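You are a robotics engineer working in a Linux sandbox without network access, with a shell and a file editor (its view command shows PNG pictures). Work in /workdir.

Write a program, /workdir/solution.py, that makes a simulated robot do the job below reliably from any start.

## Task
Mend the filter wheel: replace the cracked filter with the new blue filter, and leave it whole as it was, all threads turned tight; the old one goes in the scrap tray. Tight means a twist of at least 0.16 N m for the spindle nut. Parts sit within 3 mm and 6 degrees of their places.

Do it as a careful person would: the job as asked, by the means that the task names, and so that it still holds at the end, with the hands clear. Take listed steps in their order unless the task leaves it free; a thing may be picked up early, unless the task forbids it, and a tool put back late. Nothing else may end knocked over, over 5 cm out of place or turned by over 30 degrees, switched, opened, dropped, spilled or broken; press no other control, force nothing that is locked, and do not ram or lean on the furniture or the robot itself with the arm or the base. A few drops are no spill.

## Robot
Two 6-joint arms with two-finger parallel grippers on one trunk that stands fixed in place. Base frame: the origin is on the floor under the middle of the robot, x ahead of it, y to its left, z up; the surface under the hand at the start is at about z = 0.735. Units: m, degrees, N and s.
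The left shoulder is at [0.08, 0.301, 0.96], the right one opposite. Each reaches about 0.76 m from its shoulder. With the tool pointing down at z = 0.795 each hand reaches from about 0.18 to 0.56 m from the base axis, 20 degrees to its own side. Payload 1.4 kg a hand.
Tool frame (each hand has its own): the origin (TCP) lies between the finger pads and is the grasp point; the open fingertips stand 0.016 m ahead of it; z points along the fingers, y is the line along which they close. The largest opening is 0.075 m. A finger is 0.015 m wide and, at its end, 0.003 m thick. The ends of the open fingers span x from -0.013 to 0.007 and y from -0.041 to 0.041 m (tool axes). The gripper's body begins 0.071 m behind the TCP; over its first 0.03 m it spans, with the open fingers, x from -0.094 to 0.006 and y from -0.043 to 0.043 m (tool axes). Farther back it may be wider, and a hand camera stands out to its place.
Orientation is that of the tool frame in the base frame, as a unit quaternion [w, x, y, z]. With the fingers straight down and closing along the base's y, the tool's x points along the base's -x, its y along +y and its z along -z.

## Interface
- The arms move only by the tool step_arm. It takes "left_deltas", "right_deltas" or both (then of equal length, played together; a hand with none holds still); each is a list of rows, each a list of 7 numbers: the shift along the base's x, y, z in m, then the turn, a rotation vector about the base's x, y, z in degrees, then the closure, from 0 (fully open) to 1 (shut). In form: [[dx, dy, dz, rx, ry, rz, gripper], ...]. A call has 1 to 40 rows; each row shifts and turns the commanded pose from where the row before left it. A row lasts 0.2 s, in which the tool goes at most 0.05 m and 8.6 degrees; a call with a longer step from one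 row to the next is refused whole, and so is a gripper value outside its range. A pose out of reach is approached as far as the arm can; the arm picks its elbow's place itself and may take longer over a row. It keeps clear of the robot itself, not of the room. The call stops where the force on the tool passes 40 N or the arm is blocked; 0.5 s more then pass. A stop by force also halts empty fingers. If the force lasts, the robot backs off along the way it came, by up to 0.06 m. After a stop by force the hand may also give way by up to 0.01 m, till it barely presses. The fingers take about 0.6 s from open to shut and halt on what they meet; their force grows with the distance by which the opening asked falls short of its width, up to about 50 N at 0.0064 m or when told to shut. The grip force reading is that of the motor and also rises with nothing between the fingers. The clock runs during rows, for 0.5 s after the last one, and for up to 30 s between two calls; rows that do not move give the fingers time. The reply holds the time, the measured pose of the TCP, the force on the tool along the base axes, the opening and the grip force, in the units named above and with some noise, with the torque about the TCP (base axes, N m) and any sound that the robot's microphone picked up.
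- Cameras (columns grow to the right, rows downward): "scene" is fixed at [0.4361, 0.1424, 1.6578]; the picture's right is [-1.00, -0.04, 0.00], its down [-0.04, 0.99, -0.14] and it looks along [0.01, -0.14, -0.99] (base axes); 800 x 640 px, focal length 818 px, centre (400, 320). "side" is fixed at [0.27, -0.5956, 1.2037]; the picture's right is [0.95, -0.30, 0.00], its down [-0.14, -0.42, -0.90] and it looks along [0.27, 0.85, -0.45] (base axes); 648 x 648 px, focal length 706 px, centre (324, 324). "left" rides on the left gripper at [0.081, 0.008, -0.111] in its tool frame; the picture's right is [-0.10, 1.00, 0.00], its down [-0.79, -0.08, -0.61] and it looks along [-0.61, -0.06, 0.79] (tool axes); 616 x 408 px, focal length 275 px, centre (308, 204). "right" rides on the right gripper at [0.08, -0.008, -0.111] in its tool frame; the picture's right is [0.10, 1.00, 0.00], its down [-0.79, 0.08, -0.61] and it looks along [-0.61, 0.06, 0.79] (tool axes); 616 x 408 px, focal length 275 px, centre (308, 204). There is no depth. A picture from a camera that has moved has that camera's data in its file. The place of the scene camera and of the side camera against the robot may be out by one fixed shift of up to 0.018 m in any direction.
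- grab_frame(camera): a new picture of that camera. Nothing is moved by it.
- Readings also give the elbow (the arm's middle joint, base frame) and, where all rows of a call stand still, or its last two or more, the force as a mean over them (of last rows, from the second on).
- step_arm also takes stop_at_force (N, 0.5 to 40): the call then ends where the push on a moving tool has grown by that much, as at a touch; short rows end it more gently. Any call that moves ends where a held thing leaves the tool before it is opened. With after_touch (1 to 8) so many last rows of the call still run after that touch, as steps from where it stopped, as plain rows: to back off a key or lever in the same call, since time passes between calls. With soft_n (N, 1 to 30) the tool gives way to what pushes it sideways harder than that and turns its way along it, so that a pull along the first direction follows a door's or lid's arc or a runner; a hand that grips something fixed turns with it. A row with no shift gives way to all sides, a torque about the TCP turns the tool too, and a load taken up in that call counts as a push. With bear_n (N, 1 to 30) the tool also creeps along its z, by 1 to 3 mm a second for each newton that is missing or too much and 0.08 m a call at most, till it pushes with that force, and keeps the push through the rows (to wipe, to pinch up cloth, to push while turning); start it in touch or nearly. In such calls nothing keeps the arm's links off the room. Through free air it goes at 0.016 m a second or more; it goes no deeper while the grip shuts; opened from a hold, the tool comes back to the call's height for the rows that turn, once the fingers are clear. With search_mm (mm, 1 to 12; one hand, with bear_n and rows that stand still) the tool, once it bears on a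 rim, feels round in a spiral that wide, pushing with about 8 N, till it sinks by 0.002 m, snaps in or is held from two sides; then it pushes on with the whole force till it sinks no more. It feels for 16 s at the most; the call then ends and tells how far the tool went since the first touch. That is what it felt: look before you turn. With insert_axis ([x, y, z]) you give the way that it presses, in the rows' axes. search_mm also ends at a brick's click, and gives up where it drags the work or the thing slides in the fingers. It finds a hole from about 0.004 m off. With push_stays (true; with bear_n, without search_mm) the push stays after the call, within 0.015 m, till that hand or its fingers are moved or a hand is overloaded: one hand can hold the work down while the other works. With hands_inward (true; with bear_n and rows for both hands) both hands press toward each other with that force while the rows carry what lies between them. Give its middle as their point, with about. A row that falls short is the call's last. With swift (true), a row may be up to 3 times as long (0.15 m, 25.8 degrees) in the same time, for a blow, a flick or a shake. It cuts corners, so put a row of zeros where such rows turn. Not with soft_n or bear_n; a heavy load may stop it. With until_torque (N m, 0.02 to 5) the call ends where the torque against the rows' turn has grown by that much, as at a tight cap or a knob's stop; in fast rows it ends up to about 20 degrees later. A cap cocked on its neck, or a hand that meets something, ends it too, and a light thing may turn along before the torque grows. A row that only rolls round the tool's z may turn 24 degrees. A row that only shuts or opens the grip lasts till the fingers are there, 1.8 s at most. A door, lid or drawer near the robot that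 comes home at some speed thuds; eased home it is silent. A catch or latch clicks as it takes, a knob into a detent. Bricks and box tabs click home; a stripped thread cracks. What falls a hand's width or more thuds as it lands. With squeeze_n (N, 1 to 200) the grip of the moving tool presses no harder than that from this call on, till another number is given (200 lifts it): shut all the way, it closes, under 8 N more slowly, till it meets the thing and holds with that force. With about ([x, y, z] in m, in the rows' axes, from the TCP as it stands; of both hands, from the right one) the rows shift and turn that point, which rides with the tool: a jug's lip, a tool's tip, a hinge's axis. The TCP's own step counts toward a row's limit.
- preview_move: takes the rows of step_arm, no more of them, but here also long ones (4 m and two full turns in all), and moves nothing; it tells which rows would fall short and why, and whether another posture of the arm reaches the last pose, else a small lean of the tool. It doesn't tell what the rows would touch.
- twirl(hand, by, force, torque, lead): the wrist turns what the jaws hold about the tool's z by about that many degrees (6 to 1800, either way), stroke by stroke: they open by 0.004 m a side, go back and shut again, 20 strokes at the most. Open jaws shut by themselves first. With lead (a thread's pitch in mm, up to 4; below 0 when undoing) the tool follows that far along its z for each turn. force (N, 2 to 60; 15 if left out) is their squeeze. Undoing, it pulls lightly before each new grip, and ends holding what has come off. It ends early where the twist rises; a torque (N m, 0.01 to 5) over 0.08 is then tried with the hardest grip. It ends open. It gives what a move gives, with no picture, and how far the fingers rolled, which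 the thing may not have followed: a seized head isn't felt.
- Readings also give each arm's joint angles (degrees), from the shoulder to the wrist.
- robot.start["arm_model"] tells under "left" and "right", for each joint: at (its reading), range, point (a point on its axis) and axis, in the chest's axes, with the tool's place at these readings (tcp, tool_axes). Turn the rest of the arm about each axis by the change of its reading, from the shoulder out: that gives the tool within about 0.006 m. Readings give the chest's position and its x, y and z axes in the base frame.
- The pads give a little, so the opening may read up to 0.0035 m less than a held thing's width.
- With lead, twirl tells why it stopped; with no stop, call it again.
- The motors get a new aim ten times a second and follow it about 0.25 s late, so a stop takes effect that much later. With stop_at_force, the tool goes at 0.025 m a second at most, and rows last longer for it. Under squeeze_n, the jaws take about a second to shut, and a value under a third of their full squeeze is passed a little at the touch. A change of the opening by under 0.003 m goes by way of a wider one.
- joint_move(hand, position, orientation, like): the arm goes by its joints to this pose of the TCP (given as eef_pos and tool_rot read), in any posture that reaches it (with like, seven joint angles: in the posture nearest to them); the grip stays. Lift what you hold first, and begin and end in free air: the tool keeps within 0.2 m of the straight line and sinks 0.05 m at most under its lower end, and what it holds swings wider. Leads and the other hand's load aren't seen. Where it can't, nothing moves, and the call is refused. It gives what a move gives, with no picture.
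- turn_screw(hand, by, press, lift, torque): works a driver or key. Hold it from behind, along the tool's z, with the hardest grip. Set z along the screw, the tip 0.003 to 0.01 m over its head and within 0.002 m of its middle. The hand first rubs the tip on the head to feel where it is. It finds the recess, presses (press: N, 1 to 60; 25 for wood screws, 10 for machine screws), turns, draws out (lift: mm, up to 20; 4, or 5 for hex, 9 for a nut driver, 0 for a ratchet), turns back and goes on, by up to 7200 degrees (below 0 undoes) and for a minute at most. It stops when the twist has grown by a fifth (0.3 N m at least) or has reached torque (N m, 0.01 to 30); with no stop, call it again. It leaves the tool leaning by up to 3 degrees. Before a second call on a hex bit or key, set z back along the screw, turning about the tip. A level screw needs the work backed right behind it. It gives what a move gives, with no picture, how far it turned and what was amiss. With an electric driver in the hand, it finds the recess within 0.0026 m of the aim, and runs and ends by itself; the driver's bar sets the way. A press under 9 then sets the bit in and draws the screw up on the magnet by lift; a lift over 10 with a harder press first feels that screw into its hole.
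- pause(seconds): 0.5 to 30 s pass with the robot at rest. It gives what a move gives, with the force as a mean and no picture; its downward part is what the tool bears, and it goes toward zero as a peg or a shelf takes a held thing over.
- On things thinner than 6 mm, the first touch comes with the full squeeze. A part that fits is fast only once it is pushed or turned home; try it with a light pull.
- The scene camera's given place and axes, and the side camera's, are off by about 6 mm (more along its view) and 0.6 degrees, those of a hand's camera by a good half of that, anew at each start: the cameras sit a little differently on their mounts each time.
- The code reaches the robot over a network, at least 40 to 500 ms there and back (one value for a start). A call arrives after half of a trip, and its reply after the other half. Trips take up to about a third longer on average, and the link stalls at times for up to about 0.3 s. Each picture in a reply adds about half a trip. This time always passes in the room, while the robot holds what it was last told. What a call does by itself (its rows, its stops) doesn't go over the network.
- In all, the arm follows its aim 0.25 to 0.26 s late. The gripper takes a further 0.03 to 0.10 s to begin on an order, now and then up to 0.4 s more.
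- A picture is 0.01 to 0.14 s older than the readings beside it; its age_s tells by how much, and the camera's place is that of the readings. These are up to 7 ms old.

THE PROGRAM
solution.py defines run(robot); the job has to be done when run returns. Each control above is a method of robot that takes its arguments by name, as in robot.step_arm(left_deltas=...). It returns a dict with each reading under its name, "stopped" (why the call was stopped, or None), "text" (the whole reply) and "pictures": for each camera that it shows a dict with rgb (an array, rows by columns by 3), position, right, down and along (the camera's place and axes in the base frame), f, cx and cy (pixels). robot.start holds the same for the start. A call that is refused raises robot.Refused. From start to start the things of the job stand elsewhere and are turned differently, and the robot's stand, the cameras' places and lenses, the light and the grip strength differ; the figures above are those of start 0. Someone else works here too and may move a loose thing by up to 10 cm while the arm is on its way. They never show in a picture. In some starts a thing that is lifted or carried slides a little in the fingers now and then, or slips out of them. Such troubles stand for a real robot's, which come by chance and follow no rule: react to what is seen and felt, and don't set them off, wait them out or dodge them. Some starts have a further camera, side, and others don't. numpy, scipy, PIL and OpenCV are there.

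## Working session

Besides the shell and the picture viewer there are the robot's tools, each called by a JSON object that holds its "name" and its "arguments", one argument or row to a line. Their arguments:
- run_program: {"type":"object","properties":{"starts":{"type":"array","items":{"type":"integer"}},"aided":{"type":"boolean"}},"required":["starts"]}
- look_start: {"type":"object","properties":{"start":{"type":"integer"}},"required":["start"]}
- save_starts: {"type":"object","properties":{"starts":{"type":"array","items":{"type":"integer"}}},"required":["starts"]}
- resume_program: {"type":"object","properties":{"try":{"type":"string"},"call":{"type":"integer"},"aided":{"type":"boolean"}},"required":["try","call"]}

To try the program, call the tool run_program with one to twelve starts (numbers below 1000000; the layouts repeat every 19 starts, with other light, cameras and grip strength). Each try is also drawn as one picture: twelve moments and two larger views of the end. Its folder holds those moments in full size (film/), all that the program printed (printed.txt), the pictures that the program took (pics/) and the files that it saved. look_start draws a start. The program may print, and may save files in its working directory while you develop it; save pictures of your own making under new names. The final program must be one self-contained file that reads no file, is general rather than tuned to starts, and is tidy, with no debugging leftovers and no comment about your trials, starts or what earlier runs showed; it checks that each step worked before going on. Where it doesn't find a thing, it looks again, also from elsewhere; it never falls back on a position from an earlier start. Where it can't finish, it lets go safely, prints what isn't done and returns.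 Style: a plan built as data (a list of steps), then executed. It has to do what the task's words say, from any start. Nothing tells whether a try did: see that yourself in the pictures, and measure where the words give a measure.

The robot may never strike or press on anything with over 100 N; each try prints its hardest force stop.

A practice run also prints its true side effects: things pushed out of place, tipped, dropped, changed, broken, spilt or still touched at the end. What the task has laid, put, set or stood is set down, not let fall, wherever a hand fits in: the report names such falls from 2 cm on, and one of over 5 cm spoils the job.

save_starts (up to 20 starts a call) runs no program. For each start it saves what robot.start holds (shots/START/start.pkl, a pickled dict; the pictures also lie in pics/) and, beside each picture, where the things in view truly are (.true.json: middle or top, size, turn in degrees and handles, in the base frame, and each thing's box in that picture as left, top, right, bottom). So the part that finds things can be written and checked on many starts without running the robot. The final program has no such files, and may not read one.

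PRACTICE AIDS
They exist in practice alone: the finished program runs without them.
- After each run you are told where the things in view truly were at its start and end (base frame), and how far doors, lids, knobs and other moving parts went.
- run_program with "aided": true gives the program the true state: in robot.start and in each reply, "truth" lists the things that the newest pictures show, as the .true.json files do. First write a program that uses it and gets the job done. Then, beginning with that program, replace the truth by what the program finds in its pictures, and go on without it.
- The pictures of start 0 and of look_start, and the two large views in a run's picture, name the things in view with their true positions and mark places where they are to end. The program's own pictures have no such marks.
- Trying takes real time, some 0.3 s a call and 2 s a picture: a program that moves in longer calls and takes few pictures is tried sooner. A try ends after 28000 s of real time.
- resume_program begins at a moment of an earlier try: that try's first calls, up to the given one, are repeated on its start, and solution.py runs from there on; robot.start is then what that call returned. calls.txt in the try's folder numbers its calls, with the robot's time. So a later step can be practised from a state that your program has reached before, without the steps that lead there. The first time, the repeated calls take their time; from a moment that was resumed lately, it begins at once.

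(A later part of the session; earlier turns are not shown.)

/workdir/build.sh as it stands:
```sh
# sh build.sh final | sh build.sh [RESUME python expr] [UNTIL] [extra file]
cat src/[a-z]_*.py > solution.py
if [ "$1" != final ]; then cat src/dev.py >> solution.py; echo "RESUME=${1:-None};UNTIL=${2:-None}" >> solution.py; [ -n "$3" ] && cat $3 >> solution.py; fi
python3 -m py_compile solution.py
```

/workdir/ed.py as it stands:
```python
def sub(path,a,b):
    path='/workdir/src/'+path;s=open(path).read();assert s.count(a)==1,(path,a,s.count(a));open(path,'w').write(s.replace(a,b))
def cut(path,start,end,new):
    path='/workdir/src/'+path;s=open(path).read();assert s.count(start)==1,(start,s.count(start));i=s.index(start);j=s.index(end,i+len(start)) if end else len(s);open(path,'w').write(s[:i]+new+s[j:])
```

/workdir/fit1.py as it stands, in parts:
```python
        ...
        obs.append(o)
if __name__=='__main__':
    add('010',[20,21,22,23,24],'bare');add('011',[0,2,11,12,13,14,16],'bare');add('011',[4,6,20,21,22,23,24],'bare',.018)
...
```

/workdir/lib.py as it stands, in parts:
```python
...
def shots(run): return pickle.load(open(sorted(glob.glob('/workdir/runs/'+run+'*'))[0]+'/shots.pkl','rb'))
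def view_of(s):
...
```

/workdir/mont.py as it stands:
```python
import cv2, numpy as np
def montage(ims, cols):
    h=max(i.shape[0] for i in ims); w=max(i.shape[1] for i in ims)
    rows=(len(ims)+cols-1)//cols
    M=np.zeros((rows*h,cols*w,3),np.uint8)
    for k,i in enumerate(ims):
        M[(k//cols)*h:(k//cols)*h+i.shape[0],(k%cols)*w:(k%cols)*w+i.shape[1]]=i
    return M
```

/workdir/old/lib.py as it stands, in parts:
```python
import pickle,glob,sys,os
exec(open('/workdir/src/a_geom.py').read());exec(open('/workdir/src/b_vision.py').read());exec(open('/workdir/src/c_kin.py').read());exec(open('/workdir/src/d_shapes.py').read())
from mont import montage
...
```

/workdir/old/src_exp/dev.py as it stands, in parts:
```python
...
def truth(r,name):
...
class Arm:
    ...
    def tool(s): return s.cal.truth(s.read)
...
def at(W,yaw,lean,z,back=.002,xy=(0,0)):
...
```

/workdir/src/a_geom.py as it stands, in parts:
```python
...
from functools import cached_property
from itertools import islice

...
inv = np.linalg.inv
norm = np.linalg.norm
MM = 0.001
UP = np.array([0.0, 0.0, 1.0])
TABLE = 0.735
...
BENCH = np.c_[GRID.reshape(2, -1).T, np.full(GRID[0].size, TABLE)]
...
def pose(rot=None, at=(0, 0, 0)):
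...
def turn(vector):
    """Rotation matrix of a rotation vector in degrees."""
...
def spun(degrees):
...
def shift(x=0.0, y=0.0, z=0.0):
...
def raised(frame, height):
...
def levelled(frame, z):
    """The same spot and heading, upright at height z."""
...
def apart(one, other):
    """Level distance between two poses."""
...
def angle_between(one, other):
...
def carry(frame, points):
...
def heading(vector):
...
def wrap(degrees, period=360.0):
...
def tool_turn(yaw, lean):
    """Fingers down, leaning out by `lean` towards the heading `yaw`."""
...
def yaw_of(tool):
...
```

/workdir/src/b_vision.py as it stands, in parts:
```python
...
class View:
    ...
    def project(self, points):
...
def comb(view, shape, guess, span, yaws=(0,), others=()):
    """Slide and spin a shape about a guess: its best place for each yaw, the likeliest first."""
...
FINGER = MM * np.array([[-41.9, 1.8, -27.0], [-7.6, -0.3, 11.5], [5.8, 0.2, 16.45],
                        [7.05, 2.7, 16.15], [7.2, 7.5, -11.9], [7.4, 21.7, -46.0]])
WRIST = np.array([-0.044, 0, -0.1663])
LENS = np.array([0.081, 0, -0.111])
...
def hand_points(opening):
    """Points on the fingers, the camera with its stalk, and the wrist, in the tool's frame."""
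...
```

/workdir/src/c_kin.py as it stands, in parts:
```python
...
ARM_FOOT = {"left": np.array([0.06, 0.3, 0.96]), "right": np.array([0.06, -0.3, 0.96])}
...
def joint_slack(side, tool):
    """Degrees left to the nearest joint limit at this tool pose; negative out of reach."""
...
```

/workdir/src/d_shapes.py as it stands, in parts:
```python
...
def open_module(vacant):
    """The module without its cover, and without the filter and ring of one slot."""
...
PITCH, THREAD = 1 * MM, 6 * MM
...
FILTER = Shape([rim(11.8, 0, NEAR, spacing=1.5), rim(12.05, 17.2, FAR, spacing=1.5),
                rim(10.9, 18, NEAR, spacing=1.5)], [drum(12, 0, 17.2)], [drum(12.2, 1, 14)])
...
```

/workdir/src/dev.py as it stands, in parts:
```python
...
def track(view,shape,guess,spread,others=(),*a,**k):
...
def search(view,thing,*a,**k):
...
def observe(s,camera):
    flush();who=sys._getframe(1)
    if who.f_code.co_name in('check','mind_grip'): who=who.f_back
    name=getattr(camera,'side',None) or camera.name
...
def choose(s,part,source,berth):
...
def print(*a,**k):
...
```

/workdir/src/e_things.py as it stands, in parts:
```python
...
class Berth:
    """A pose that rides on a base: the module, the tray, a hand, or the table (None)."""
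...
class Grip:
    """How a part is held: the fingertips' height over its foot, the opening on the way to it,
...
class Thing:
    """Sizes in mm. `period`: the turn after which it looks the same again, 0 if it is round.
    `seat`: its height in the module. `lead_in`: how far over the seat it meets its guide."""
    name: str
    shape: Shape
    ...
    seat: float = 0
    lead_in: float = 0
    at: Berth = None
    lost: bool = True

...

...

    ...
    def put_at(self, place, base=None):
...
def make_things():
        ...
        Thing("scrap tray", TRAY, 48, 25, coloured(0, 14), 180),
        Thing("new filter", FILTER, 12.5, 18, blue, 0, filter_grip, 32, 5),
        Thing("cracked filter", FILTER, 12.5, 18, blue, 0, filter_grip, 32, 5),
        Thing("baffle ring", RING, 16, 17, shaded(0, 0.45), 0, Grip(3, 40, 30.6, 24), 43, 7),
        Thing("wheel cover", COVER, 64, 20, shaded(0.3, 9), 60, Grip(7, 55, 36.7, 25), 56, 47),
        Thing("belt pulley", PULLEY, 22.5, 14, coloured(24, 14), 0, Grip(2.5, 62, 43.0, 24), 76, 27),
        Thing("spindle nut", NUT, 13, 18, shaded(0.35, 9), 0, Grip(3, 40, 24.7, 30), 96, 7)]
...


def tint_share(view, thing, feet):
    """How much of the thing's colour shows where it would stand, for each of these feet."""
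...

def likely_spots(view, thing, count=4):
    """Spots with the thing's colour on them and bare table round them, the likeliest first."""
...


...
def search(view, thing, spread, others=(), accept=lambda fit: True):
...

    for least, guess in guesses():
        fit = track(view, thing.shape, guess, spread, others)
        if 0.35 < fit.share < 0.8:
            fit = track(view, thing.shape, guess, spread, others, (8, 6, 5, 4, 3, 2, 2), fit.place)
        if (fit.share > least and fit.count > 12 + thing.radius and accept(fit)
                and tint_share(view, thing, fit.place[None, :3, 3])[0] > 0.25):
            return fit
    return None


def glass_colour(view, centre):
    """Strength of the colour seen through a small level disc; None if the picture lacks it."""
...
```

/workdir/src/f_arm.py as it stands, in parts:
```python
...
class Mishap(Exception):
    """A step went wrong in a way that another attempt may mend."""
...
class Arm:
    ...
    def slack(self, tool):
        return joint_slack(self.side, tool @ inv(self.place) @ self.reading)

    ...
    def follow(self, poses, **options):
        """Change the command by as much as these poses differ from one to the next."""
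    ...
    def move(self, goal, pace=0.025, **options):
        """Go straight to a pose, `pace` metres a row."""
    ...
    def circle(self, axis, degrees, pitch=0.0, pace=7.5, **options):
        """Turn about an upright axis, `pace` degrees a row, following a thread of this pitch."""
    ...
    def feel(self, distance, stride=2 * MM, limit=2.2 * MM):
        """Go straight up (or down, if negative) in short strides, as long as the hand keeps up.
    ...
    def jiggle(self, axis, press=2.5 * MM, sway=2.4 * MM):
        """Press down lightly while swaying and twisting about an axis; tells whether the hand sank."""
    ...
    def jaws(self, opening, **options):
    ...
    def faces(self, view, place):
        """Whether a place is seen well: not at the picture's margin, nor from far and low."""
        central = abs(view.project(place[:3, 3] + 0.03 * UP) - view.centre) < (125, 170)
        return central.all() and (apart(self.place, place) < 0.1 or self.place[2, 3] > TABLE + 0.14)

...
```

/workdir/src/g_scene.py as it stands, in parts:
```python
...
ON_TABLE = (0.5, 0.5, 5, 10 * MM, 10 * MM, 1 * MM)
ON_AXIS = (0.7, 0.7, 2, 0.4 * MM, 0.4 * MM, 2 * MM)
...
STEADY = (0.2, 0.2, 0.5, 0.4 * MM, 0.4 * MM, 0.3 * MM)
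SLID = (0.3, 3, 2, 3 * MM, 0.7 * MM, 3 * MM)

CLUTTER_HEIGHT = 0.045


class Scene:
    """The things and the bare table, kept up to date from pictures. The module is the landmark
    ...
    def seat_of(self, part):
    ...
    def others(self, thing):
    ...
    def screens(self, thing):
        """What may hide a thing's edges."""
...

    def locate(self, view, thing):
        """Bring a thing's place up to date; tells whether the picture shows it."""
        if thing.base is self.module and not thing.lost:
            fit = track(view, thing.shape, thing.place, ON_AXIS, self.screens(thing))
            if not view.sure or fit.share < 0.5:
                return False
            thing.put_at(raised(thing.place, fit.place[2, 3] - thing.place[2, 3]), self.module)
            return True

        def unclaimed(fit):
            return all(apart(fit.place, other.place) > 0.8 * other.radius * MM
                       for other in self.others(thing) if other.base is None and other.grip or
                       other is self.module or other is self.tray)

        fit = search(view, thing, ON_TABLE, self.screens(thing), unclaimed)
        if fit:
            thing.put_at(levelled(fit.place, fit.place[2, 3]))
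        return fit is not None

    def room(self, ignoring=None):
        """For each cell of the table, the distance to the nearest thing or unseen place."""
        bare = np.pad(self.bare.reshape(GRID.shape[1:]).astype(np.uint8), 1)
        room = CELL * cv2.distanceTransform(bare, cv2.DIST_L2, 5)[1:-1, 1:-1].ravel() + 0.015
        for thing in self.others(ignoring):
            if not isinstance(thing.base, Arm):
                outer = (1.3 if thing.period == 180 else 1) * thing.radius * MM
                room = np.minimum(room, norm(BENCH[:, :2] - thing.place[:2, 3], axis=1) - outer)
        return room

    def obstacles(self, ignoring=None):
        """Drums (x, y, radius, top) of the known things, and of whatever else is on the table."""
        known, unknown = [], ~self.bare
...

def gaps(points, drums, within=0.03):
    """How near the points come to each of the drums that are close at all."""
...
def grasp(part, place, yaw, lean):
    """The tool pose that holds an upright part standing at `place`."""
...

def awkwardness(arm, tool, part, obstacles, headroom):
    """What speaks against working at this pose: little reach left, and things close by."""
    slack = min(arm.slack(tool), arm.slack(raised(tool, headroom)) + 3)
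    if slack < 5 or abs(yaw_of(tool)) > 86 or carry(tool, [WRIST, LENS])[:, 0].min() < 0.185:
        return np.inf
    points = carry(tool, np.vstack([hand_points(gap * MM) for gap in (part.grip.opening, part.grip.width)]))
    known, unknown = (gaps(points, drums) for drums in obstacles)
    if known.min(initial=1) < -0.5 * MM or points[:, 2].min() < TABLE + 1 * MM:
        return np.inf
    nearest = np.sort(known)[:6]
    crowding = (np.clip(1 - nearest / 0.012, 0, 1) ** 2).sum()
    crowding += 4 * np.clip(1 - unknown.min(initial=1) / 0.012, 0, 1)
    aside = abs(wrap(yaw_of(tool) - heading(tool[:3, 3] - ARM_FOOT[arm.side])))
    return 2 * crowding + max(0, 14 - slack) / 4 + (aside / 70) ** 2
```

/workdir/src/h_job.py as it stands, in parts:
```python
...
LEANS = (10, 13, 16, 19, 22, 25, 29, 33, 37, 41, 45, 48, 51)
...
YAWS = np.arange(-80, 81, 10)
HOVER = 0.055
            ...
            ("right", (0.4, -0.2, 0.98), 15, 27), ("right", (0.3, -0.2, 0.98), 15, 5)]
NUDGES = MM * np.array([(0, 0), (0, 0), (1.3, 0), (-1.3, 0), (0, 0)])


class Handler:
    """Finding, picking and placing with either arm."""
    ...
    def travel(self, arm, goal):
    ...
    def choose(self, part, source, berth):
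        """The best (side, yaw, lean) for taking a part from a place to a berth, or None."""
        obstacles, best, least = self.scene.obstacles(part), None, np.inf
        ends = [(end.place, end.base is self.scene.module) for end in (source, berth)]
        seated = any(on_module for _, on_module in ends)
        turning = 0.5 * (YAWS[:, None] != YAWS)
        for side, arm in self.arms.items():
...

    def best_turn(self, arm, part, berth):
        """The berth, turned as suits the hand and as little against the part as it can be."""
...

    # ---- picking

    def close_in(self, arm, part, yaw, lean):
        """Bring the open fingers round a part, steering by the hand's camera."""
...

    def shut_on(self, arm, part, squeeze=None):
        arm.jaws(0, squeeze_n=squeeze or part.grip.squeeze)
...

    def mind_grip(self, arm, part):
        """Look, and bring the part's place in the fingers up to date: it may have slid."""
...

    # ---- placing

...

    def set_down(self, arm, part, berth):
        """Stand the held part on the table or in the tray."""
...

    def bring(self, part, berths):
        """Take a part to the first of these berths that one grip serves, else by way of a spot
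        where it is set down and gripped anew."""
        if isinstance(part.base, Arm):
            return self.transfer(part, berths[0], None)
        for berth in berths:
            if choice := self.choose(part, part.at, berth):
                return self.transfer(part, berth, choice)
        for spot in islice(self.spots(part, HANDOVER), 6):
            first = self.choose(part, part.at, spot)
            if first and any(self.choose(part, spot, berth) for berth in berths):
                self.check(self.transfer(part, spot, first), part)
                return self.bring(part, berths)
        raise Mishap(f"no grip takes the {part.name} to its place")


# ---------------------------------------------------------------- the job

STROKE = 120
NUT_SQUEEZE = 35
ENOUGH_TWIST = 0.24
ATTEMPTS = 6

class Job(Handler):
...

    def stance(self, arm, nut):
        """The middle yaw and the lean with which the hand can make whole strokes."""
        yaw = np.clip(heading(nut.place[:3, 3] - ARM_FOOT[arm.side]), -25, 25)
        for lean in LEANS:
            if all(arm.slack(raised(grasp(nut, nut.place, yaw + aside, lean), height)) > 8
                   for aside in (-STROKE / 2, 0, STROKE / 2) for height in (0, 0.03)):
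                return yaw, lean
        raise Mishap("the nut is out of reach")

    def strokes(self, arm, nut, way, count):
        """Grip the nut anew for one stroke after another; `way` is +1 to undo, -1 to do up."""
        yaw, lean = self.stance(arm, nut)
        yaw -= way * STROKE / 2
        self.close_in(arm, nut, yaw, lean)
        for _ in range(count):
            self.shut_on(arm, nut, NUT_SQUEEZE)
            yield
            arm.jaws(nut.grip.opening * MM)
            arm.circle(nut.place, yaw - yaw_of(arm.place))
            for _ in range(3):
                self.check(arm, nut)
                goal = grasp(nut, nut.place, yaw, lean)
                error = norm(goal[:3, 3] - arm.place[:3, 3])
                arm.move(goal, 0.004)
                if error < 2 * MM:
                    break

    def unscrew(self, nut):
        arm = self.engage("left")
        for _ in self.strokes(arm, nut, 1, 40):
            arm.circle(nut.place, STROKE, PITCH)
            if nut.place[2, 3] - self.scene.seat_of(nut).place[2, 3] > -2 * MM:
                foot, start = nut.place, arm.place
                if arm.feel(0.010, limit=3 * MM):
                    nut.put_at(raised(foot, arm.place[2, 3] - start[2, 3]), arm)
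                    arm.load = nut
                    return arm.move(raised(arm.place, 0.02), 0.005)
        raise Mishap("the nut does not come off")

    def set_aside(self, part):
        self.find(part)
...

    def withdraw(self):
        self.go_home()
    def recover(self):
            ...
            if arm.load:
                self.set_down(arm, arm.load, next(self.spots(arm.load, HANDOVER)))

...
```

```bash
cd /workdir && cat > mg.py <<'EOF'
from lib import *
import time
def scene_of(s):
    sc=Scene();sc.slot=s['slot'];sc.module.body=open_module(s['slot'])
    held=None
    for k,(p,b,lost) in s['places'].items():
        t=sc.things[k];t.put_at(p);t.lost=lost
        if b in('left','right'): held=t
    return sc,held
if __name__=='__main__':
  rng=np.random.default_rng(0)
  for run in ('021_start0','021_start7'):
    S=shots(run)
    for i,s in enumerate(S):
        if s['tag'][2:] not in('line_up','set_down'): continue
        sc,part=scene_of(s)
        if part is None or (run=='021_start0' and 416<s['call']<480): continue
        v=view_of(s);screens=sc.screens(part);tool=s['tool'];yaw=yaw_of(tool);local=inv(tool)@part.place
        def both(local):
            P=tool@local
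            fit=track(v,part.shape,P,STEADY,screens,(3,2,2),yaw=yaw)
            starts=[tool@pose(turn((0,pitch,0)))@local for pitch in(0,-6,6,-12,12)]
            slid=max((track(v,part.shape,P,SLID,screens,(4,3,2,2),pl,yaw) for st in starts for pl in comb(v,part.shape,st,8*MM,others=screens)),key=lambda t:t.share,default=fit)
            d=lambda f:f"{f.share:.2f}/{f.count} {turn(UP*-yaw)@(f.place-part.place)[:3,3]*1e3} {angle_between(f.place,part.place):.0f}"
            return f"{d(fit)} > {d(slid)}"
        np.set_printoptions(precision=0)
        if i%2: continue
        print(run[-1],i,part.name[-6:],both(local),'|dz3',both(inv(tool)@raised(part.place,3*MM)),'|p8',both(pose(turn((0,8,0)))@local))
EOF
python3 mg.py | sed -E 's/\. / /g; s/\.\]/]/g; s/-0([] ])/0\1/g; s/ +/ /g; s/\[ /[/g'
```

```text
0 94 filter 0.69/37 [0 0 1] 0 > 0.92/49 [-1 0 2] 3 |dz3 0.83/45 [-2 0 2] 0 > 0.92/49 [-1 0 2] 3 |p8 0.33/19 [-4 0 0] 8 > 0.94/50 [-1 0 2] 2
0 102 filter 0.86/50 [0 0 0] 0 > 0.88/52 [0 0 0] 1 |dz3 0.39/22 [-1 0 3] 0 > 0.88/51 [0 0 0] 1 |p8 0.59/34 [-3 0 1] 8 > 0.88/51 [0 0 0] 1
0 104 filter 0.79/46 [0 0 0] 0 > 0.90/52 [-1 0 1] 1 |dz3 0.32/18 [-1 0 3] 0 > 0.90/52 [-1 0 1] 1 |p8 0.36/22 [-3 0 1] 8 > 0.86/50 [-1 0 1] 1
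0 106 filter 0.81/47 [0 0 0] 0 > 0.84/47 [-1 0 0] 0 |dz3 0.40/23 [-1 0 2] 0 > 0.87/46 [-14 0 9] 0 |p8 0.48/29 [-3 0 1] 8 > 0.81/46 [-1 0 1] 1
0 140 e ring 0.82/32 [0 0 0] 0 > 0.86/32 [0 0 -1] 4 |dz3 0.62/24 [-1 0 2] 0 > 0.84/31 [0 0 -1] 4 |p8 0.91/32 [-2 0 0] 8 > 0.89/32 [0 0 0] 6
0 142 e ring 0.85/33 [0 0 0] 0 > 0.87/33 [0 0 0] 2 |dz3 0.56/22 [-1 0 2] 0 > 0.89/34 [0 0 0] 2 |p8 0.89/31 [-2 0 1] 8 > 0.86/32 [-1 0 0] 5
0 152 cover 0.84/275 [0 0 0] 0 > 0.85/276 [0 0 0] 0 |dz3 0.82/266 [0 0 0] 0 > 0.84/275 [0 0 0] 0 |p8 0.19/62 [-3 0 0] 7 > 0.84/275 [0 0 0] 0
0 154 cover 0.85/278 [0 0 0] 0 > 0.85/277 [0 0 0] 0 |dz3 0.84/273 [0 0 0] 0 > 0.85/277 [0 0 0] 0 |p8 0.23/77 [-3 0 0] 7 > 0.85/278 [0 0 0] 0
0 156 cover 0.83/270 [0 0 0] 0 > 0.83/271 [0 0 0] 0 |dz3 0.81/265 [0 0 0] 0 > 0.83/271 [0 0 0] 0 |p8 0.21/70 [-3 0 0] 7 > 0.83/271 [0 0 0] 0
0 166 pulley 0.93/83 [0 0 0] 0 > 0.93/83 [0 0 0] 0 |dz3 0.89/78 [-1 0 1] 0 > 0.93/83 [0 0 0] 0 |p8 0.28/25 [-2 0 0] 8 > 0.93/83 [0 0 0] 0
0 168 pulley 0.93/83 [0 0 0] 0 > 0.93/83 [0 0 0] 0 |dz3 0.89/79 [-1 0 1] 0 > 0.93/83 [0 0 0] 0 |p8 0.32/29 [-2 0 0] 8 > 0.93/83 [0 0 0] 0
0 178 le nut 0.89/56 [0 0 0] 0 > 0.89/56 [-1 0 0] 1 |dz3 0.79/49 [-2 0 2] 0 > 0.90/57 [-1 0 1] 1 |p8 0.29/18 [-3 0 0] 8 > 0.90/56 [-1 0 1] 1
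0 180 le nut 0.81/51 [0 0 0] 0 > 0.81/50 [-1 0 1] 0 |dz3 0.80/49 [-2 0 2] 0 > 0.84/52 [-1 0 1] 0 |p8 0.44/27 [-3 0 0] 8 > 0.86/54 [-1 0 1] 1
0 182 le nut 0.87/54 [0 0 0] 0 > 0.82/51 [0 0 1] 0 |dz3 0.61/37 [-2 0 2] 0 > 0.82/51 [-1 0 1] 0 |p8 0.48/29 [-3 0 0] 8 > 0.90/56 [0 0 0] 0
7 42 le nut 0.87/55 [0 1 0] 0 > 0.89/56 [0 1 0] 0 |dz3 0.73/45 [-1 1 2] 0 > 0.89/56 [0 1 0] 0 |p8 0.45/29 [-3 1 0] 8 > 0.92/58 [0 1 0] 1
7 50 pulley 0.92/81 [0 0 0] 0 > 0.91/80 [0 0 0] 0 |dz3 0.90/78 [-1 0 1] 0 > 0.91/80 [0 0 0] 0 |p8 0.28/25 [-2 0 0] 8 > 0.91/80 [0 0 0] 0
7 58 cover 0.79/259 [0 0 0] 0 > 0.79/260 [0 0 0] 0 |dz3 0.80/263 [0 0 0] 0 > 0.79/260 [0 0 0] 0 |p8 0.19/62 [-3 0 0] 7 > 0.79/260 [0 0 0] 0
7 66 e ring 0.61/23 [1 0 0] 0 > 0.82/32 [3 0 -3] 1 |dz3 0.65/24 [-1 1 2] 0 > 0.92/34 [3 0 -3] 2 |p8 0.53/19 [-1 0 0] 8 > 0.89/33 [2 0 -3] 4
7 74 filter 0.86/50 [0 0 1] 0 > 0.88/51 [-1 0 1] 1 |dz3 0.17/10 [0 1 3] 0 > 0.88/51 [-1 0 1] 1 |p8 0.35/22 [-4 0 0] 8 > 0.88/51 [-1 0 1] 1
7 82 filter 0.72/42 [0 0 0] 0 > 0.83/48 [-2 0 1] 4 |dz3 0.38/21 [-1 0 3] 0 > 0.83/48 [-2 0 1] 4 |p8 0.49/28 [-3 0 0] 8 > 0.83/48 [-2 0 1] 4
7 84 filter 0.81/47 [0 0 0] 0 > 0.83/48 [0 0 0] 0 |dz3 0.53/30 [-1 0 2] 0 > 0.84/49 [0 0 0] 0 |p8 0.37/21 [-2 1 0] 8 > 0.79/46 [0 0 0] 0
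7 86 filter 0.74/43 [0 0 0] 0 > 0.78/42 [-9 0 7] 1 |dz3 0.51/29 [-1 0 2] 0 > 0.80/43 [-9 1 7] 1 |p8 0.44/25 [-4 0 0] 8 > 0.79/44 [-2 1 1] 1
7 96 e ring 0.73/30 [-1 0 -1] 0 > 0.95/39 [0 0 -3] 0 |dz3 0.33/12 [0 0 3] 0 > 0.90/37 [0 0 -3] 0 |p8 0.65/24 [-3 0 0] 8 > 0.90/36 [0 0 -3] 2
7 98 e ring 0.83/35 [0 0 0] 0 > 0.90/36 [-1 0 0] 3 |dz3 0.68/27 [-1 0 2] 0 > 0.93/37 [-1 0 0] 3 |p8 0.76/29 [-2 0 1] 8 > 0.82/32 [-1 0 0] 5
7 100 e ring 0.85/35 [0 0 0] 0 > 0.82/33 [-1 0 0] 2 |dz3 0.59/24 [-1 0 2] 0 > 0.81/35 [-1 0 1] 1 |p8 0.68/26 [-2 0 1] 8 > 0.79/31 [-1 0 0] 5
7 110 cover 0.73/236 [0 0 0] 0 > 0.73/236 [0 0 0] 0 |dz3 0.75/242 [0 0 0] 0 > 0.73/238 [0 0 0] 0 |p8 0.20/65 [-3 0 0] 7 > 0.74/239 [0 0 0] 0
7 112 cover 0.74/239 [0 0 0] 0 > 0.74/241 [0 0 0] 0 |dz3 0.75/244 [0 0 0] 0 > 0.75/242 [0 0 0] 0 |p8 0.23/76 [-3 0 0] 7 > 0.75/243 [0 0 0] 0
7 122 pulley 0.98/86 [0 0 0] 0 > 0.98/86 [0 0 0] 0 |dz3 0.97/85 [-1 0 1] 0 > 0.99/87 [0 0 0] 0 |p8 0.30/27 [-2 0 0] 8 > 0.99/87 [0 0 0] 0
7 124 pulley 0.93/82 [0 0 0] 0 > 0.93/82 [0 0 0] 0 |dz3 0.91/80 [-1 0 1] 0 > 0.93/82 [0 0 0] 0 |p8 0.26/24 [-2 0 0] 8 > 0.94/83 [0 0 0] 0
7 134 le nut 0.95/60 [0 0 0] 0 > 0.95/60 [-1 0 0] 1 |dz3 0.70/42 [-2 0 2] 0 > 0.95/60 [-1 0 0] 1 |p8 0.42/26 [-3 0 0] 8 > 0.97/61 [-1 0 0] 1
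7 136 le nut 0.94/59 [0 0 0] 0 > 0.97/61 [0 0 0] 0 |dz3 0.70/42 [-2 0 2] 0 > 0.95/60 [0 0 0] 0 |p8 0.47/29 [-3 0 0] 8 > 0.95/60 [0 0 0] 1
```

```bash
cd /workdir && cat > gc.py <<'EOF'
from lib import *
for run in ('021_start0','021_start7'):
    S=shots(run)
    for i,s in enumerate(S):
        if s['step'] in(0,6,7,13) and s['tag'][2:] in('close_in','pictures','bring','fit','study_module'):
            v=view_of(s);o=''
            for k in('new filter','cracked filter'):
                if k in s['places'] and not s['places'][k][2]:
                    g=glass_colour(v,s['places'][k][0][:3,3]+UP*.018);o+=f" {k[:3]} {'-' if g is None else round(float(g),2)}"
            print(run[-1],i,s['tag'][:5],o,end=' | ')
    print()
print(sorted({t['name'] for s in S for t in s['truth']}))
EOF
mv gc.py gcol.py; python3 gcol.py; python3 show.py 021_start0 | tr ' ' '\n' | sed -n 75,105p | paste -sd' '
```

```text
0 0 s:pic  | 0 1 l:stu  | 0 2 l:stu  | 0 3 l:stu  | 0 4 s:pic  cra 0.03 | 0 77 l:clo  new 0.65 cra 0.09 | 0 78 l:clo  new 0.64 cra 0.08 | 0 79 l:clo  new 0.66 cra 0.05 | 0 80 l:clo  new - cra 0.02 | 0 81 l:clo  new - cra 0.02 | 0 84 l:bri  new - cra 0.05 | 0 85 r:stu  new 0.69 cra - | 0 86 r:stu  new - cra - | 0 87 r:stu  new 0.7 cra - | 0 88 r:clo  new - cra 0.33 | 0 89 r:clo  new - cra 0.09 | 0 90 r:clo  new - cra 0.08 | 0 91 r:clo  new - cra 0.04 | 0 92 r:clo  new - cra 0.02 | 0 96 l:clo  new 0.54 cra 0.56 | 0 97 l:clo  new 0.53 cra 0.67 | 0 98 l:clo  new 0.46 cra 0.65 | 0 99 l:clo  new 0.4 cra 0.68 | 0 100 l:clo  new 0.36 cra 0.65 | 0 131 l:fit  new 0.84 cra 0.23 | 
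7 0 s:pic  | 7 1 l:stu  | 7 2 l:stu  | 7 3 l:stu  | 7 4 s:pic  cra 0.08 | 7 5 s:pic  cra 0.03 | 7 68 l:clo  new - cra 0.03 | 7 69 l:clo  new - cra 0.03 | 7 70 l:clo  new - cra 0.06 | 7 71 l:clo  new - cra 0.09 | 7 72 l:clo  new - cra 0.11 | 7 76 l:clo  new 0.79 cra - | 7 77 l:clo  new 0.8 cra - | 7 78 l:clo  new 0.82 cra - | 7 79 l:clo  new 0.81 cra - | 7 80 l:clo  new 0.83 cra - | 7 89 l:fit  new 0.78 cra 0.04 | 
['baffle ring', 'belt pulley', 'blue filter', 'filter module', 'green filter', 'purple filter', 'red filter', 'spindle nut', 'teal filter', 'wheel cover', 'yellow filter']
74:l:take_hold 75:l:set_down 76:l:set_aside 77:l:close_in 78:l:close_in 79:l:close_in 80:l:close_in 81:l:close_in 82:l:take_hold 83:l:set_down 84:l:bring 85:r:study_module 86:r:study_module 87:r:study_module 88:r:close_in 89:r:close_in 90:r:close_in 91:r:close_in 92:r:close_in 93:r:take_hold 94:r:set_down 95:r:set_down 96:l:close_in 97:l:close_in 98:l:close_in 99:l:close_in 100:l:close_in 101:l:take_hold 102:l:line_up 103:l:line_up 104:l:line_up
```

```bash
cd /workdir && python3 show.py 021_start0 89,95,96,98,131,84 158 40 458 280 1.6 3
```

```text
(no output)
```

View /workdir/v/a.png

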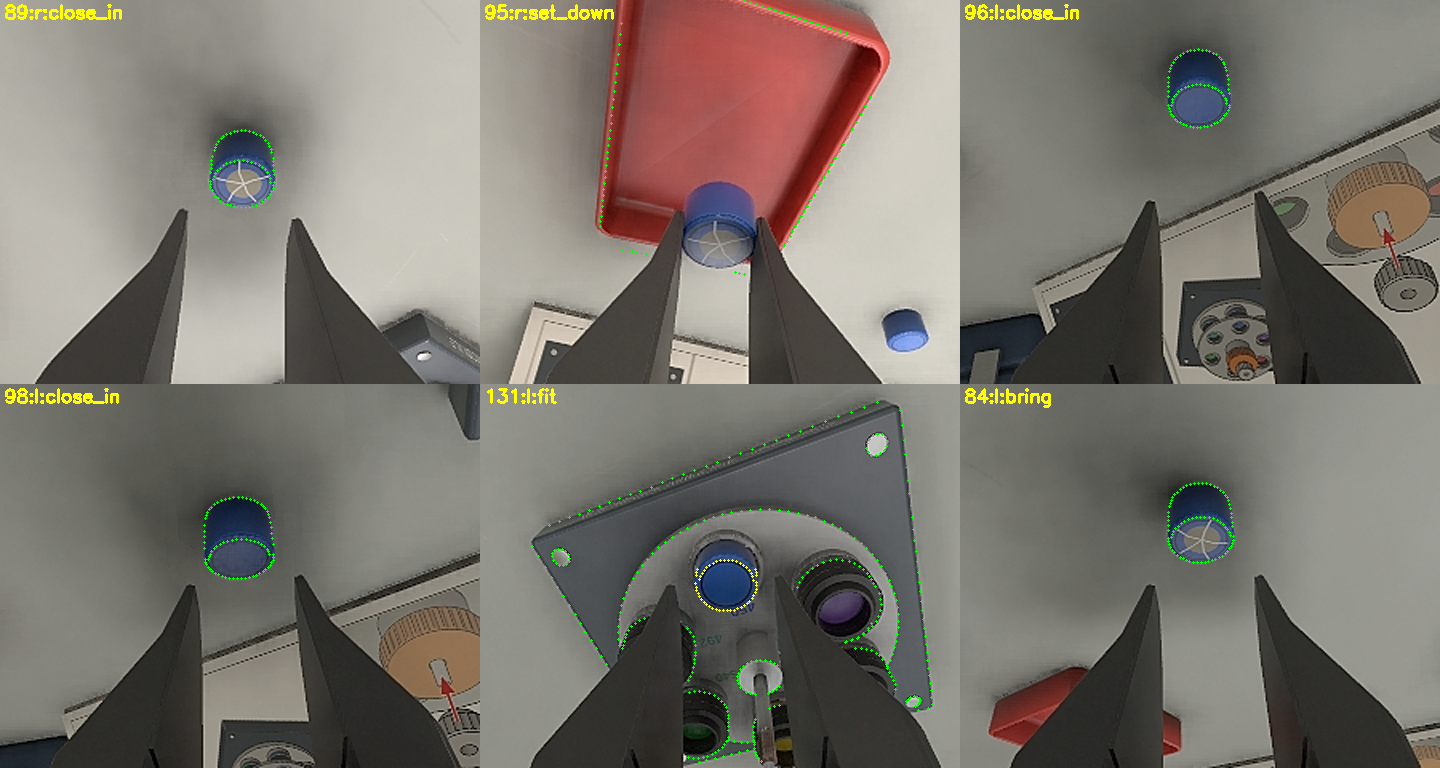

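```bash
cd /workdir && cp -r src old/src_021 && cat > p2.py <<'EOF'
from ed import *
# ---- things
sub('e_things.py','''    `seat`: its height in the module. `lead_in`: how far over the seat it meets its guide."""''',
'''    `seat`: its height in the module. `lead_in`: how far over the seat it meets its guide.
    `glass`: the least and the most colour that its glass shows."""''')
sub('e_things.py','''    lead_in: float = 0
''','''    lead_in: float = 0
    glass: tuple = None
''')
sub('e_things.py','''        Thing("new filter", FILTER, 12.5, 18, blue, 0, filter_grip, 32, 5),
        Thing("cracked filter", FILTER, 12.5, 18, blue, 0, filter_grip, 32, 5),''',
'''        Thing("new filter", FILTER, 12.5, 18, blue, 0, filter_grip, 32, 5, (0.2, 1)),
        Thing("cracked filter", FILTER, 12.5, 18, blue, 0, filter_grip, 32, 5, (0, 0.3)),''')
sub('e_things.py','Grip(2.5, 62, 43.0, 24)','Grip(3.5, 62, 43.0, 24)')
sub('e_things.py','''def likely_spots(''','''def looks_like(view, thing, place):
    """Whether the thing's colours show at this place."""
    glass = thing.glass and glass_colour(view, carry(place, UP * thing.height * MM))
    return (tint_share(view, thing, place[None, :3, 3])[0] > 0.25
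            and (glass is None or thing.glass[0] <= glass <= thing.glass[1]))


def likely_spots(''')
cut('e_things.py','''    for least, guess in guesses():''','def glass_colour','''    for least, guess in guesses():
        fit = track(view, thing.shape, guess, spread, others)
        if 0.35 < fit.share < 0.8:
            looser = (*spread[:5], max(spread[5], 4 * MM))
            fit = track(view, thing.shape, guess, looser, others, (8, 6, 5, 4, 3, 2, 2), fit.place)
        if fit.share > least and fit.count > 12 + thing.radius and accept(fit) and looks_like(view, thing, fit.place):
            return fit
    return None


''')
# ---- arm
sub('f_arm.py','''        return joint_slack(self.side, tool @ inv(self.place) @ self.reading)''','''        return joint_slack(self.side, tool @ inv(self.calibration.truth(tool)) @ tool)''')
sub('f_arm.py','''        """Whether a place is seen well: not at the picture's margin, nor from far and low."""
        central = abs(view.project(place[:3, 3] + 0.03 * UP) - view.centre) < (125, 170)
        return central.all() and (apart(self.place, place) < 0.1 or self.place[2, 3] > TABLE + 0.14)''',
'''        """Whether a place is seen well: from close by, or from high up and not at the picture's margin."""
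        central = abs(view.project(place[:3, 3] + 0.03 * UP) - view.centre) < (125, 170)
        return apart(self.place, place) < 0.07 or central.all() and self.place[2, 3] > TABLE + 0.14''')
# ---- scene
cut('g_scene.py','    def locate(self, view, thing):','    def room(','''    def locate(self, view, thing):
        """Bring a thing's place up to date; tells whether the picture shows it."""
        if not thing.lost:
            return (self.locate_seated if thing.base is self.module else self.locate_loose)(view, thing)
        return bool(thing.grip and thing.at) and self.locate_seated(view, thing) or self.locate_loose(view, thing)

    def locate_seated(self, view, part):
        guesses, seat = [part.place], self.seat_of(part).place
        if part.lost:
            upright = pose(levelled(part.place, 0)[:3, :3], seat[:3, 3])
            guesses = [raised(upright, height * MM) for height in (0, -4, 4, part.lead_in)]
        fits = [(track(view, part.shape, guess, ON_AXIS, self.screens(part)), guess) for guess in guesses]
        fit, guess = max(fits, key=lambda pair: pair[0].share)
        if fit.share < 0.5 or part.lost and not (view.sure and fit.share > 0.65 and looks_like(view, part, fit.place)):
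            return False
        if view.sure:
            part.put_at(raised(guess, fit.place[2, 3] - guess[2, 3]), self.module)
        return True

    def locate_loose(self, view, thing):
        def unclaimed(fit):
            return all(apart(fit.place, other.place) > 0.8 * other.radius * MM for other in self.others(thing)
                       if other.base is None and self.tray not in (thing, other) or other is self.module)

        fit = search(view, thing, ON_TABLE, self.screens(thing), unclaimed)
        if fit:
            binned = thing.grip and not self.tray.lost and in_tray(self.tray.place, fit.place)
            thing.put_at(levelled(fit.place, fit.place[2, 3]), self.tray if binned else None)
        return fit is not None

''')
sub('g_scene.py','''def gaps(points''','''def in_tray(tray, place):
    return (abs((inv(tray) @ place)[:2, 3]) < (0.05, 0.037)).all()


def gaps(points''')
cut('g_scene.py','def awkwardness(',None,'''def awkwardness(arm, tool, part, obstacles, headroom):
    """What speaks against working at this pose: little reach left, and things close by."""
    slack = min(arm.slack(tool), arm.slack(raised(tool, headroom)) + 3)
    if slack < 0 or abs(yaw_of(tool)) > 90 or carry(tool, [WRIST, LENS])[:, 0].min() < 0.185:
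        return np.inf
    points = carry(tool, np.vstack([hand_points(gap * MM) for gap in (part.grip.opening, part.grip.width)]))
    known, unknown = (gaps(points, drums) for drums in obstacles)
    clash = max(5 - slack, -0.5 - known.min(initial=1) / MM, 1 - (points[:, 2].min() - TABLE) / MM)
    crowding = (np.clip(1 - np.sort(known)[:6] / 0.012, 0, 1) ** 2).sum()
    crowding += 4 * np.clip(1 - unknown.min(initial=1) / 0.012, 0, 1)
    aside = abs(wrap(yaw_of(tool) - heading(tool[:3, 3] - ARM_FOOT[arm.side])))
    return (CLASH + 5 * clash if clash > 0 else 0) + 2 * crowding + max(0, 14 - slack) / 4 + (aside / 70) ** 2
''')
sub('g_scene.py','''CLUTTER_HEIGHT = 0.045
''','''CLUTTER_HEIGHT = 0.045
CLASH = 100
''')
# ---- job
J='h_job.py'
sub(J,'''NUDGES = MM * np.array([(0, 0), (0, 0), (1.3, 0), (-1.3, 0), (0, 0)])''','''NUDGES = MM * np.array([(0, 0), (0, 0), (1.3, 0), (-1.3, 0)])
SEATED = 2.9 * MM''')
sub(J,'''self.scene.obstacles(part), None, np.inf''','''self.scene.obstacles(part), None, CLASH''')
sub(J,'''turning = 0.5 * (YAWS[:, None] != YAWS)''','''turning = reluctance(part) * (YAWS[:, None] != YAWS)''')
sub(J,'''class Handler:''','''def reluctance(part):
    """The cost of turning a part on its way; one that is not round had best keep its heading."""
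    return 3 if part.period else 0.5


class Handler:''')
cut(J,'    def best_turn(','    # ---- picking','''    def best_turn(self, arm, part, berths):
        """Of these berths the one that suits the hand, turned as little against the part as it can be."""
        obstacles, held, options = self.scene.obstacles(part), inv(part.at.local), []
        for berth in berths:
            step = part.period if part.period and berth.base is self.scene.module else 10
            change = heading(part.place[:3, 0]) - heading(berth.place[:3, 0])
            first = step * np.round(change / step) if part.period else change
            for more in np.arange(0, 360, step):
                option = Berth(berth.base, berth.local @ spun(first + more))
                cost = awkwardness(arm, option.place @ held, part, obstacles, 0.03)
                options.append((cost + reluctance(part) * (more > 0), option))
        cost, best = min(options, key=lambda pair: pair[0], default=(np.inf, None))
        if cost > (CLASH + 20 if best and best.base is self.scene.module else 9 * CLASH):
            raise Mishap(f"the {part.name} cannot be put there as it is held")
        return best

''')
cut(J,'    def mind_grip(','    # ---- placing','''    def mind_grip(self, arm, part, view, may_have_slid=True):
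        """Bring a held part's place in the fingers up to date; tells whether the picture shows it."""
        def merit(trial):
            moved = norm(trial.place[:3, 3] - part.place[:3, 3]) / SLID[3]
            return trial.share - 0.015 * (moved ** 2 + (angle_between(trial.place, part.place) / SLID[1]) ** 2)

        screens, yaw = self.scene.screens(part), yaw_of(arm.place)
        fit = track(view, part.shape, part.place, STEADY, screens, (3, 2, 2), yaw=yaw)
        if fit.share < 0.75 and may_have_slid:
            starts = [arm.place @ pose(turn((0, pitch, 0))) @ part.at.local for pitch in (0, -6, 6, -12, 12)]
            slid = max((track(view, part.shape, part.place, SLID, screens, (4, 3, 2, 2), place, yaw)
                        for start in starts for place in comb(view, part.shape, start, 8 * MM, others=screens)),
                       key=merit, default=fit)
            fit = slid if merit(slid) > fit.share + 0.12 else fit
        if fit.share > 0.45:
            part.put_at(fit.place, arm)
        return fit.share > 0.45

''')
cut(J,'    def set_down(','    def bring(','''    def set_down(self, arm, part, berths):
        """Stand the held part on the table or in the tray."""
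        berth = self.best_turn(arm, part, berths)
        self.travel(arm, self.over(part, berth, 0.045))
        self.mind_grip(arm, part, self.scene.observe(arm))
        if berth.base is self.scene.tray:
            expected = berth.place
            self.check(arm, berth.base)
            if apart(berth.place, expected) > 0.02:
                raise Mishap("the scrap tray has moved")
        arm.move(self.over(part, berth, 0.028), 0.008)
        for _ in range(5):
            before = height_over(part, berth)
            if arm.feel(-0.02 - before, stride=2.3 * MM):
                raise Mishap(f"the {part.name} met nothing to stand on")
            if height_over(part, berth) < 2 * MM or height_over(part, berth) > before - 1.5 * MM:
                break
        if height_over(part, berth) > 0.012:
            self.scene.bare &= norm(BENCH - berth.place[:3, 3], axis=1) > 0.03
            raise Mishap(f"something is in the way under the {part.name}")
        self.let_go(arm, part, berth)

    def line_up(self, arm, part, berth, level, nudge):
        """Steer the held part by the hand's camera to a level over its seat."""
        aside, misses = pose(at=turn(UP * yaw_of(arm.place)) @ (*nudge, 0)), 0
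        for _ in range(7):
            view = self.scene.observe(arm)
            if not (self.mind_grip(arm, part, view) and view.sure):
                misses += 1
                if misses > 2:
                    raise Mishap(f"the {part.name} or its seat does not show as it should")
            goal = aside @ self.over(part, berth, level)
            above = arm.place[2, 3] - goal[2, 3]
            if apart(goal, arm.place) < 0.6 * MM and above < 2.5 * MM:
                return
            arm.move(raised(goal, above / 3 if above > 6 * MM else 0), 0.005)

    def sink(self, arm, part, berth):
        """Lower the held part as far as it goes; tells whether that is its seat."""
        for _ in range(5):
            arm.feel(-0.005 - height_over(part, berth), stride=2.3 * MM)
            if height_over(part, berth) < 1.8 * MM or not arm.jiggle(levelled(part.place, TABLE)):
                break
        shows = self.mind_grip(arm, part, self.scene.observe(arm), may_have_slid=False)
        return shows and height_over(part, berth) < SEATED

    def insert(self, arm, part, berths):
        """Lower the held part into or onto its seat in the module."""
        berth, level = self.best_turn(arm, part, berths), (part.lead_in + 3.5) * MM
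        self.travel(arm, self.over(part, berth, level + 0.025))
        for nudge in NUDGES:
            self.line_up(arm, part, berth, level, nudge)
            if self.sink(arm, part, berth):
                return self.let_go(arm, part, berth)
            arm.move(raised(arm.place, level + 0.015 - height_over(part, berth)), 0.004)
        raise Mishap(f"the {part.name} does not go onto its seat")

    def transfer(self, part, berths, choice):
        arm = part.base if isinstance(part.base, Arm) else self.pick(part, *choice)
        (self.insert if berths[0].base is self.scene.module else self.set_down)(arm, part, berths)
        self.check(arm, part)

''')
cut(J,'    def bring(','# ---------------------------------------------------------------- the job','''    def bring(self, part, berths):
        """Take a part to the first of these berths that one grip serves, else by way of a spot
        where it is set down and gripped anew."""
        if not berths:
            raise Mishap(f"there is no room for the {part.name}")
        if isinstance(part.base, Arm):
            return self.transfer(part, berths, None)
        for berth in berths:
            if choice := self.choose(part, part.at, berth):
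                return self.transfer(part, [berth], choice)
        for spot in islice(self.spots(part, HANDOVER), 6):
            first = self.choose(part, part.at, spot)
            if first and any(self.choose(part, spot, berth) for berth in berths):
                self.transfer(part, [spot], first)
                return self.bring(part, berths)
        raise Mishap(f"no grip takes the {part.name} to its place")


''')
sub(J,'''def reluctance(part):''','''def height_over(part, berth):
    return part.place[2, 3] - berth.place[2, 3]


def reluctance(part):''')
sub(J,'''STROKE = 120
NUT_SQUEEZE = 35
ENOUGH_TWIST = 0.24
''','''STROKES = ((120, 16), (90, 25), (60, 51))      # degrees, and the steepest lean for them
NUT_SQUEEZE = 35
SNUG_TWIST, TIGHT_TWIST = 0.14, 0.3
''')
cut(J,'    def stance(','    def withdraw(','''    def stance(self, arm, nut):
        """The middle yaw, the lean and the length of the strokes that the hand can make."""
        for stroke, steepest in STROKES:
            yaw = np.clip(heading(nut.place[:3, 3] - ARM_FOOT[arm.side]), stroke / 2 - 76, 76 - stroke / 2)
            for lean in LEANS[:LEANS.index(steepest) + 1]:
                if all(arm.slack(raised(grasp(nut, nut.place, yaw + aside, lean), height)) > 8
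                       for aside in (-stroke / 2, 0, stroke / 2) for height in (0, 0.03)):
                    return yaw, lean, stroke
        raise Mishap("the nut is out of reach")

    def strokes(self, arm, nut, way):
        """Grip the nut anew for one stroke after another, and yield the stroke's angle;
        `way` is +1 to undo, -1 to do up."""
        yaw, lean, stroke = self.stance(arm, nut)
        yaw -= way * stroke / 2
        self.close_in(arm, nut, yaw, lean)
        for _ in range(int(1.7 * 360 * THREAD / PITCH / stroke)):
            self.shut_on(arm, nut, NUT_SQUEEZE)
            yield way * stroke
            arm.jaws(nut.grip.opening * MM)
            arm.circle(nut.place, yaw - yaw_of(arm.place))
            for _ in range(3):
                self.check(arm, nut)
                goal = grasp(nut, nut.place, yaw, lean)
                error = norm(goal[:3, 3] - arm.place[:3, 3])
                arm.move(goal, 0.004)
                if error < 2 * MM:
                    break

    def unscrew(self, nut):
        self.find(nut)
        if nut.base is not self.scene.module:
            return
        arm = self.engage("left")
        for stroke in self.strokes(arm, nut, 1):
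            arm.circle(nut.place, stroke, PITCH)
            if height_over(nut, self.scene.seat_of(nut)) > -2 * MM:
                foot, start = nut.place, arm.place
                if arm.feel(0.010, limit=3 * MM):
                    nut.put_at(raised(foot, arm.place[2, 3] - start[2, 3]), arm)
                    arm.load = nut
                    return arm.move(raised(arm.place, 0.02), 0.005)
        raise Mishap("the nut does not come off")

    def set_aside(self, part):
        self.find(part)
        if part.base is not None:
            self.bring(part, list(islice(self.spots(part, LAY_BY), 3)))

    def scrap(self, part):
        tray = self.scene.tray
        self.find(tray, part)
        if part.base is not tray:
            self.bring(part, [Berth(tray, shift(z=0.004))])
        if part.base is not tray:
            raise Mishap(f"the {part.name} is not in the tray")

    def fit(self, part):
        self.find(part)
        seat = self.scene.seat_of(part)
        if part.base is not seat.base or height_over(part, seat) > SEATED:
            self.bring(part, [seat])
        if height_over(part, seat) > SEATED:
            raise Mishap(f"the {part.name} stands proud of its seat")

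    def wring(self, arm, nut):
        """Turn the gripped nut on in small steps; tells whether the twist got to what is tight."""
        idle = min(arm.twist, 0.05)
        for _ in range(16):
            arm.circle(nut.place, -2.5)
            if arm.twist - idle > TIGHT_TWIST:
                return True
        return False

    def tighten(self, nut):
        self.fit(nut)
        arm, snug = self.engage("left"), False
        for stroke in self.strokes(arm, nut, -1):
            low = height_over(nut, self.scene.seat_of(nut)) < 1.3 * MM - THREAD
            if not (snug and low):
                arm.follow([arm.place, raised(arm.place, -1 * MM)])
                arm.circle(nut.place, stroke, PITCH, 4 if low else 7.5, until_torque=SNUG_TWIST)
                snug = bool(arm.stopped) or arm.twist > SNUG_TWIST
            elif snug := self.wring(arm, nut):
                arm.jaws(nut.grip.opening * MM)
                return arm.move(raised(arm.place, 0.04), 0.008)
        raise Mishap("the nut does not get tight")

''')
sub(J,'''self.set_down(arm, arm.load, next(self.spots(arm.load, HANDOVER)))''','''self.transfer(arm.load, list(islice(self.spots(arm.load, HANDOVER), 4)) or [None], None)''')
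sub(J,''' or [None], None)''',''', None)''')
sub(J,'''self.transfer(arm.load, list(islice(self.spots(arm.load, HANDOVER), 4)), None)''','''self.bring(arm.load, list(islice(self.spots(arm.load, HANDOVER), 4)))''')
EOF
python3 p2.py && sh build.sh && sed -i "s/who.f_code.co_name in('check','mind_grip')/who.f_code.co_name in('check',)/" src/dev.py && python3 t.py
```

```text
0 stance((-12.83881627990081), 10, 120) spi('left', (0), 10) bel('left', (0), 10) whe('left', (0), 10) baf('left', (-10), 10)
   crk None ('left', (-10), 19) ('right', (30), 10) new ('left', (-20), 25) ('left', (-30), 29) ('left', (-10), 19) 12.6s
6 stance((-19.73610253604431), 19, 90) spi('left', (-10), 19) bel('left', (-20), 19) whe('left', (10), 22) baf('left', (10), 10)
   crk None ('left', (-60), 10) ('right', (30), 10) new ('left', (-30), 25) ('left', (-40), 29) ('left', (-60), 10) 10.0s
7 stance((-11.003540851749516), 10, 120) spi('left', (0), 10) bel('left', (-10), 10) whe('left', (10), 13) baf('left', (-10), 10)
   crk None ('left', (-70), 10) ('right', (30), 16) new ('left', (-70), 10) ('left', (-40), 10) ('left', (-70), 10) 11.7s
9 stance((-13.500257227056688), 10, 120) spi('left', (-10), 13) bel('left', (-10), 16) whe('left', (0), 16) baf('left', (10), 10)
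   crk None ('left', (-70), 10) ('right', (20), 51) new None ('right', (10), 41) ('left', (-70), 10) 13.4s
14 stance((3.3664606634297622), 10, 120) spi('left', (20), 10) bel('left', (20), 10) whe('left', (0), 10) baf('left', (-20), 10)
   crk None ('left', (-20), 10) ('right', (20), 22) new None ('right', (30), 10) ('left', (-20), 10) 14.6s
3 stance((-12.21931292321936), 10, 120) spi('left', (0), 13) bel('left', (-10), 13) whe('left', (10), 13) baf('left', (20), 10)
   crk None ('left', (-50), 10) ('right', (20), 22) new ('left', (-40), 22) ('left', (-40), 22) ('left', (-50), 10) 13.4s
5 stance((-16.0), 13, 120) spi('left', (0), 16) bel('left', (-10), 16) whe('left', (0), 16) baf('left', (0), 10)
   crk None ('left', (-70), 10) ('right', (30), 16) new None None ('left', (-70), 10) 14.1s
```

```bash
cd /workdir && cat > p2.py <<'EOF'
from ed import *
J='h_job.py'
cut(J,'    def close_in(','    def shut_on(','''    def approach(self, arm, part, aim):
        """Come down to the pose that `aim` gives for a part's place, steering by the hand's camera."""
        self.travel(arm, raised(aim(part.place), HOVER))
        for height, leeway in ((0.03, 0.025), (0.018, 0.008), (0.007, 0.004), (0, 0.004), (0, 0.004), (0, 0.004)):
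            expected = part.place
            self.check(arm, part)
            if apart(part.place, expected) > leeway:
                raise Mishap(f"the {part.name} has moved")
            goal = raised(aim(part.place), height)
            if norm(goal[:3, 3] - arm.place[:3, 3]) < 1.3 * MM:
                return
            arm.move(goal, 0.008 if height > 0.01 else 0.004)
        if norm(goal[:3, 3] - arm.place[:3, 3]) > 3.5 * MM:
            raise Mishap(f"the fingers do not get to the {part.name}")

    def close_in(self, arm, part, yaw, lean):
        arm.jaws(part.grip.opening * MM)
        self.approach(arm, part, lambda place: grasp(part, place, yaw, lean))

    def draw_in(self, part):
        """Slide a part that is too far off for a grip a little way in, with a fingertip on its top."""
        def aim(place):
            return pose(rot, carry(place, UP * (part.height + 9) * MM) - rot @ FINGER[2])

        arm = self.engage(min(ARM_FOOT, key=lambda side: norm(part.place[:3, 3] - ARM_FOOT[side])))
        yaw, (obstacles, _) = heading(part.place[:3, 3] - ARM_FOOT[arm.side]), self.scene.obstacles(part)
        for lean, roll in product(range(30, 70, 2), (100, -100)):
            rot = tool_turn(yaw, lean) @ turn(UP * roll)
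            if (min(arm.slack(raised(aim(part.place), height)) for height in (-0.01, HOVER)) > 5
                    and gaps(carry(aim(part.place), hand_points(0)), obstacles).min(initial=1) > 0.02):
                break
        else:
            raise Mishap(f"the {part.name} is out of reach")
        ways = BENCH - part.place[:3, 3]
        cost = norm(BENCH[:, :2] - HANDOVER, axis=1) + 3 * np.maximum(0.07 - self.scene.room(part), 0)
        way = ways[np.where(norm(ways, axis=1) < 0.04, cost, np.inf).argmin()] * (1, 1, 0)
        arm.jaws(0, squeeze_n=10)
        self.approach(arm, part, aim)
        if arm.feel(-0.02):
            raise Mishap(f"the fingertip missed the {part.name}")
        arm.move(raised(arm.place, -3 * MM))
        arm.move(pose(at=way) @ arm.place, 0.003)
        part.put_at(pose(at=way) @ part.place)
        arm.move(raised(arm.place, 0.04), 0.008)
        self.check(arm, part)

''')
sub(J,'''        raise Mishap(f"no grip takes the {part.name} to its place")
''','''        before = part.place
        if part.base is None and min(norm(before[:2, 3] - foot[:2]) for foot in ARM_FOOT.values()) > 0.58:
            self.draw_in(part)
        if apart(part.place, before) < 0.01:
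            raise Mishap(f"no grip takes the {part.name} to its place")
        self.bring(part, berths)
''')
sub('a_geom.py','import islice','import islice, product')
EOF
python3 p2.py && cat > x_drag.py <<'EOF'
def extra(job):
    p=job.scene.things['new filter']
    job.perform(Job.set_near,'new filter')
def set_near(self,p):
    self.find(p);self.bring(p,list(islice(self.spots(p,HANDOVER),1)))
Job.set_near=set_near
EOF
sh build.sh None 1 x_drag.py
```

```text
(no output)
```

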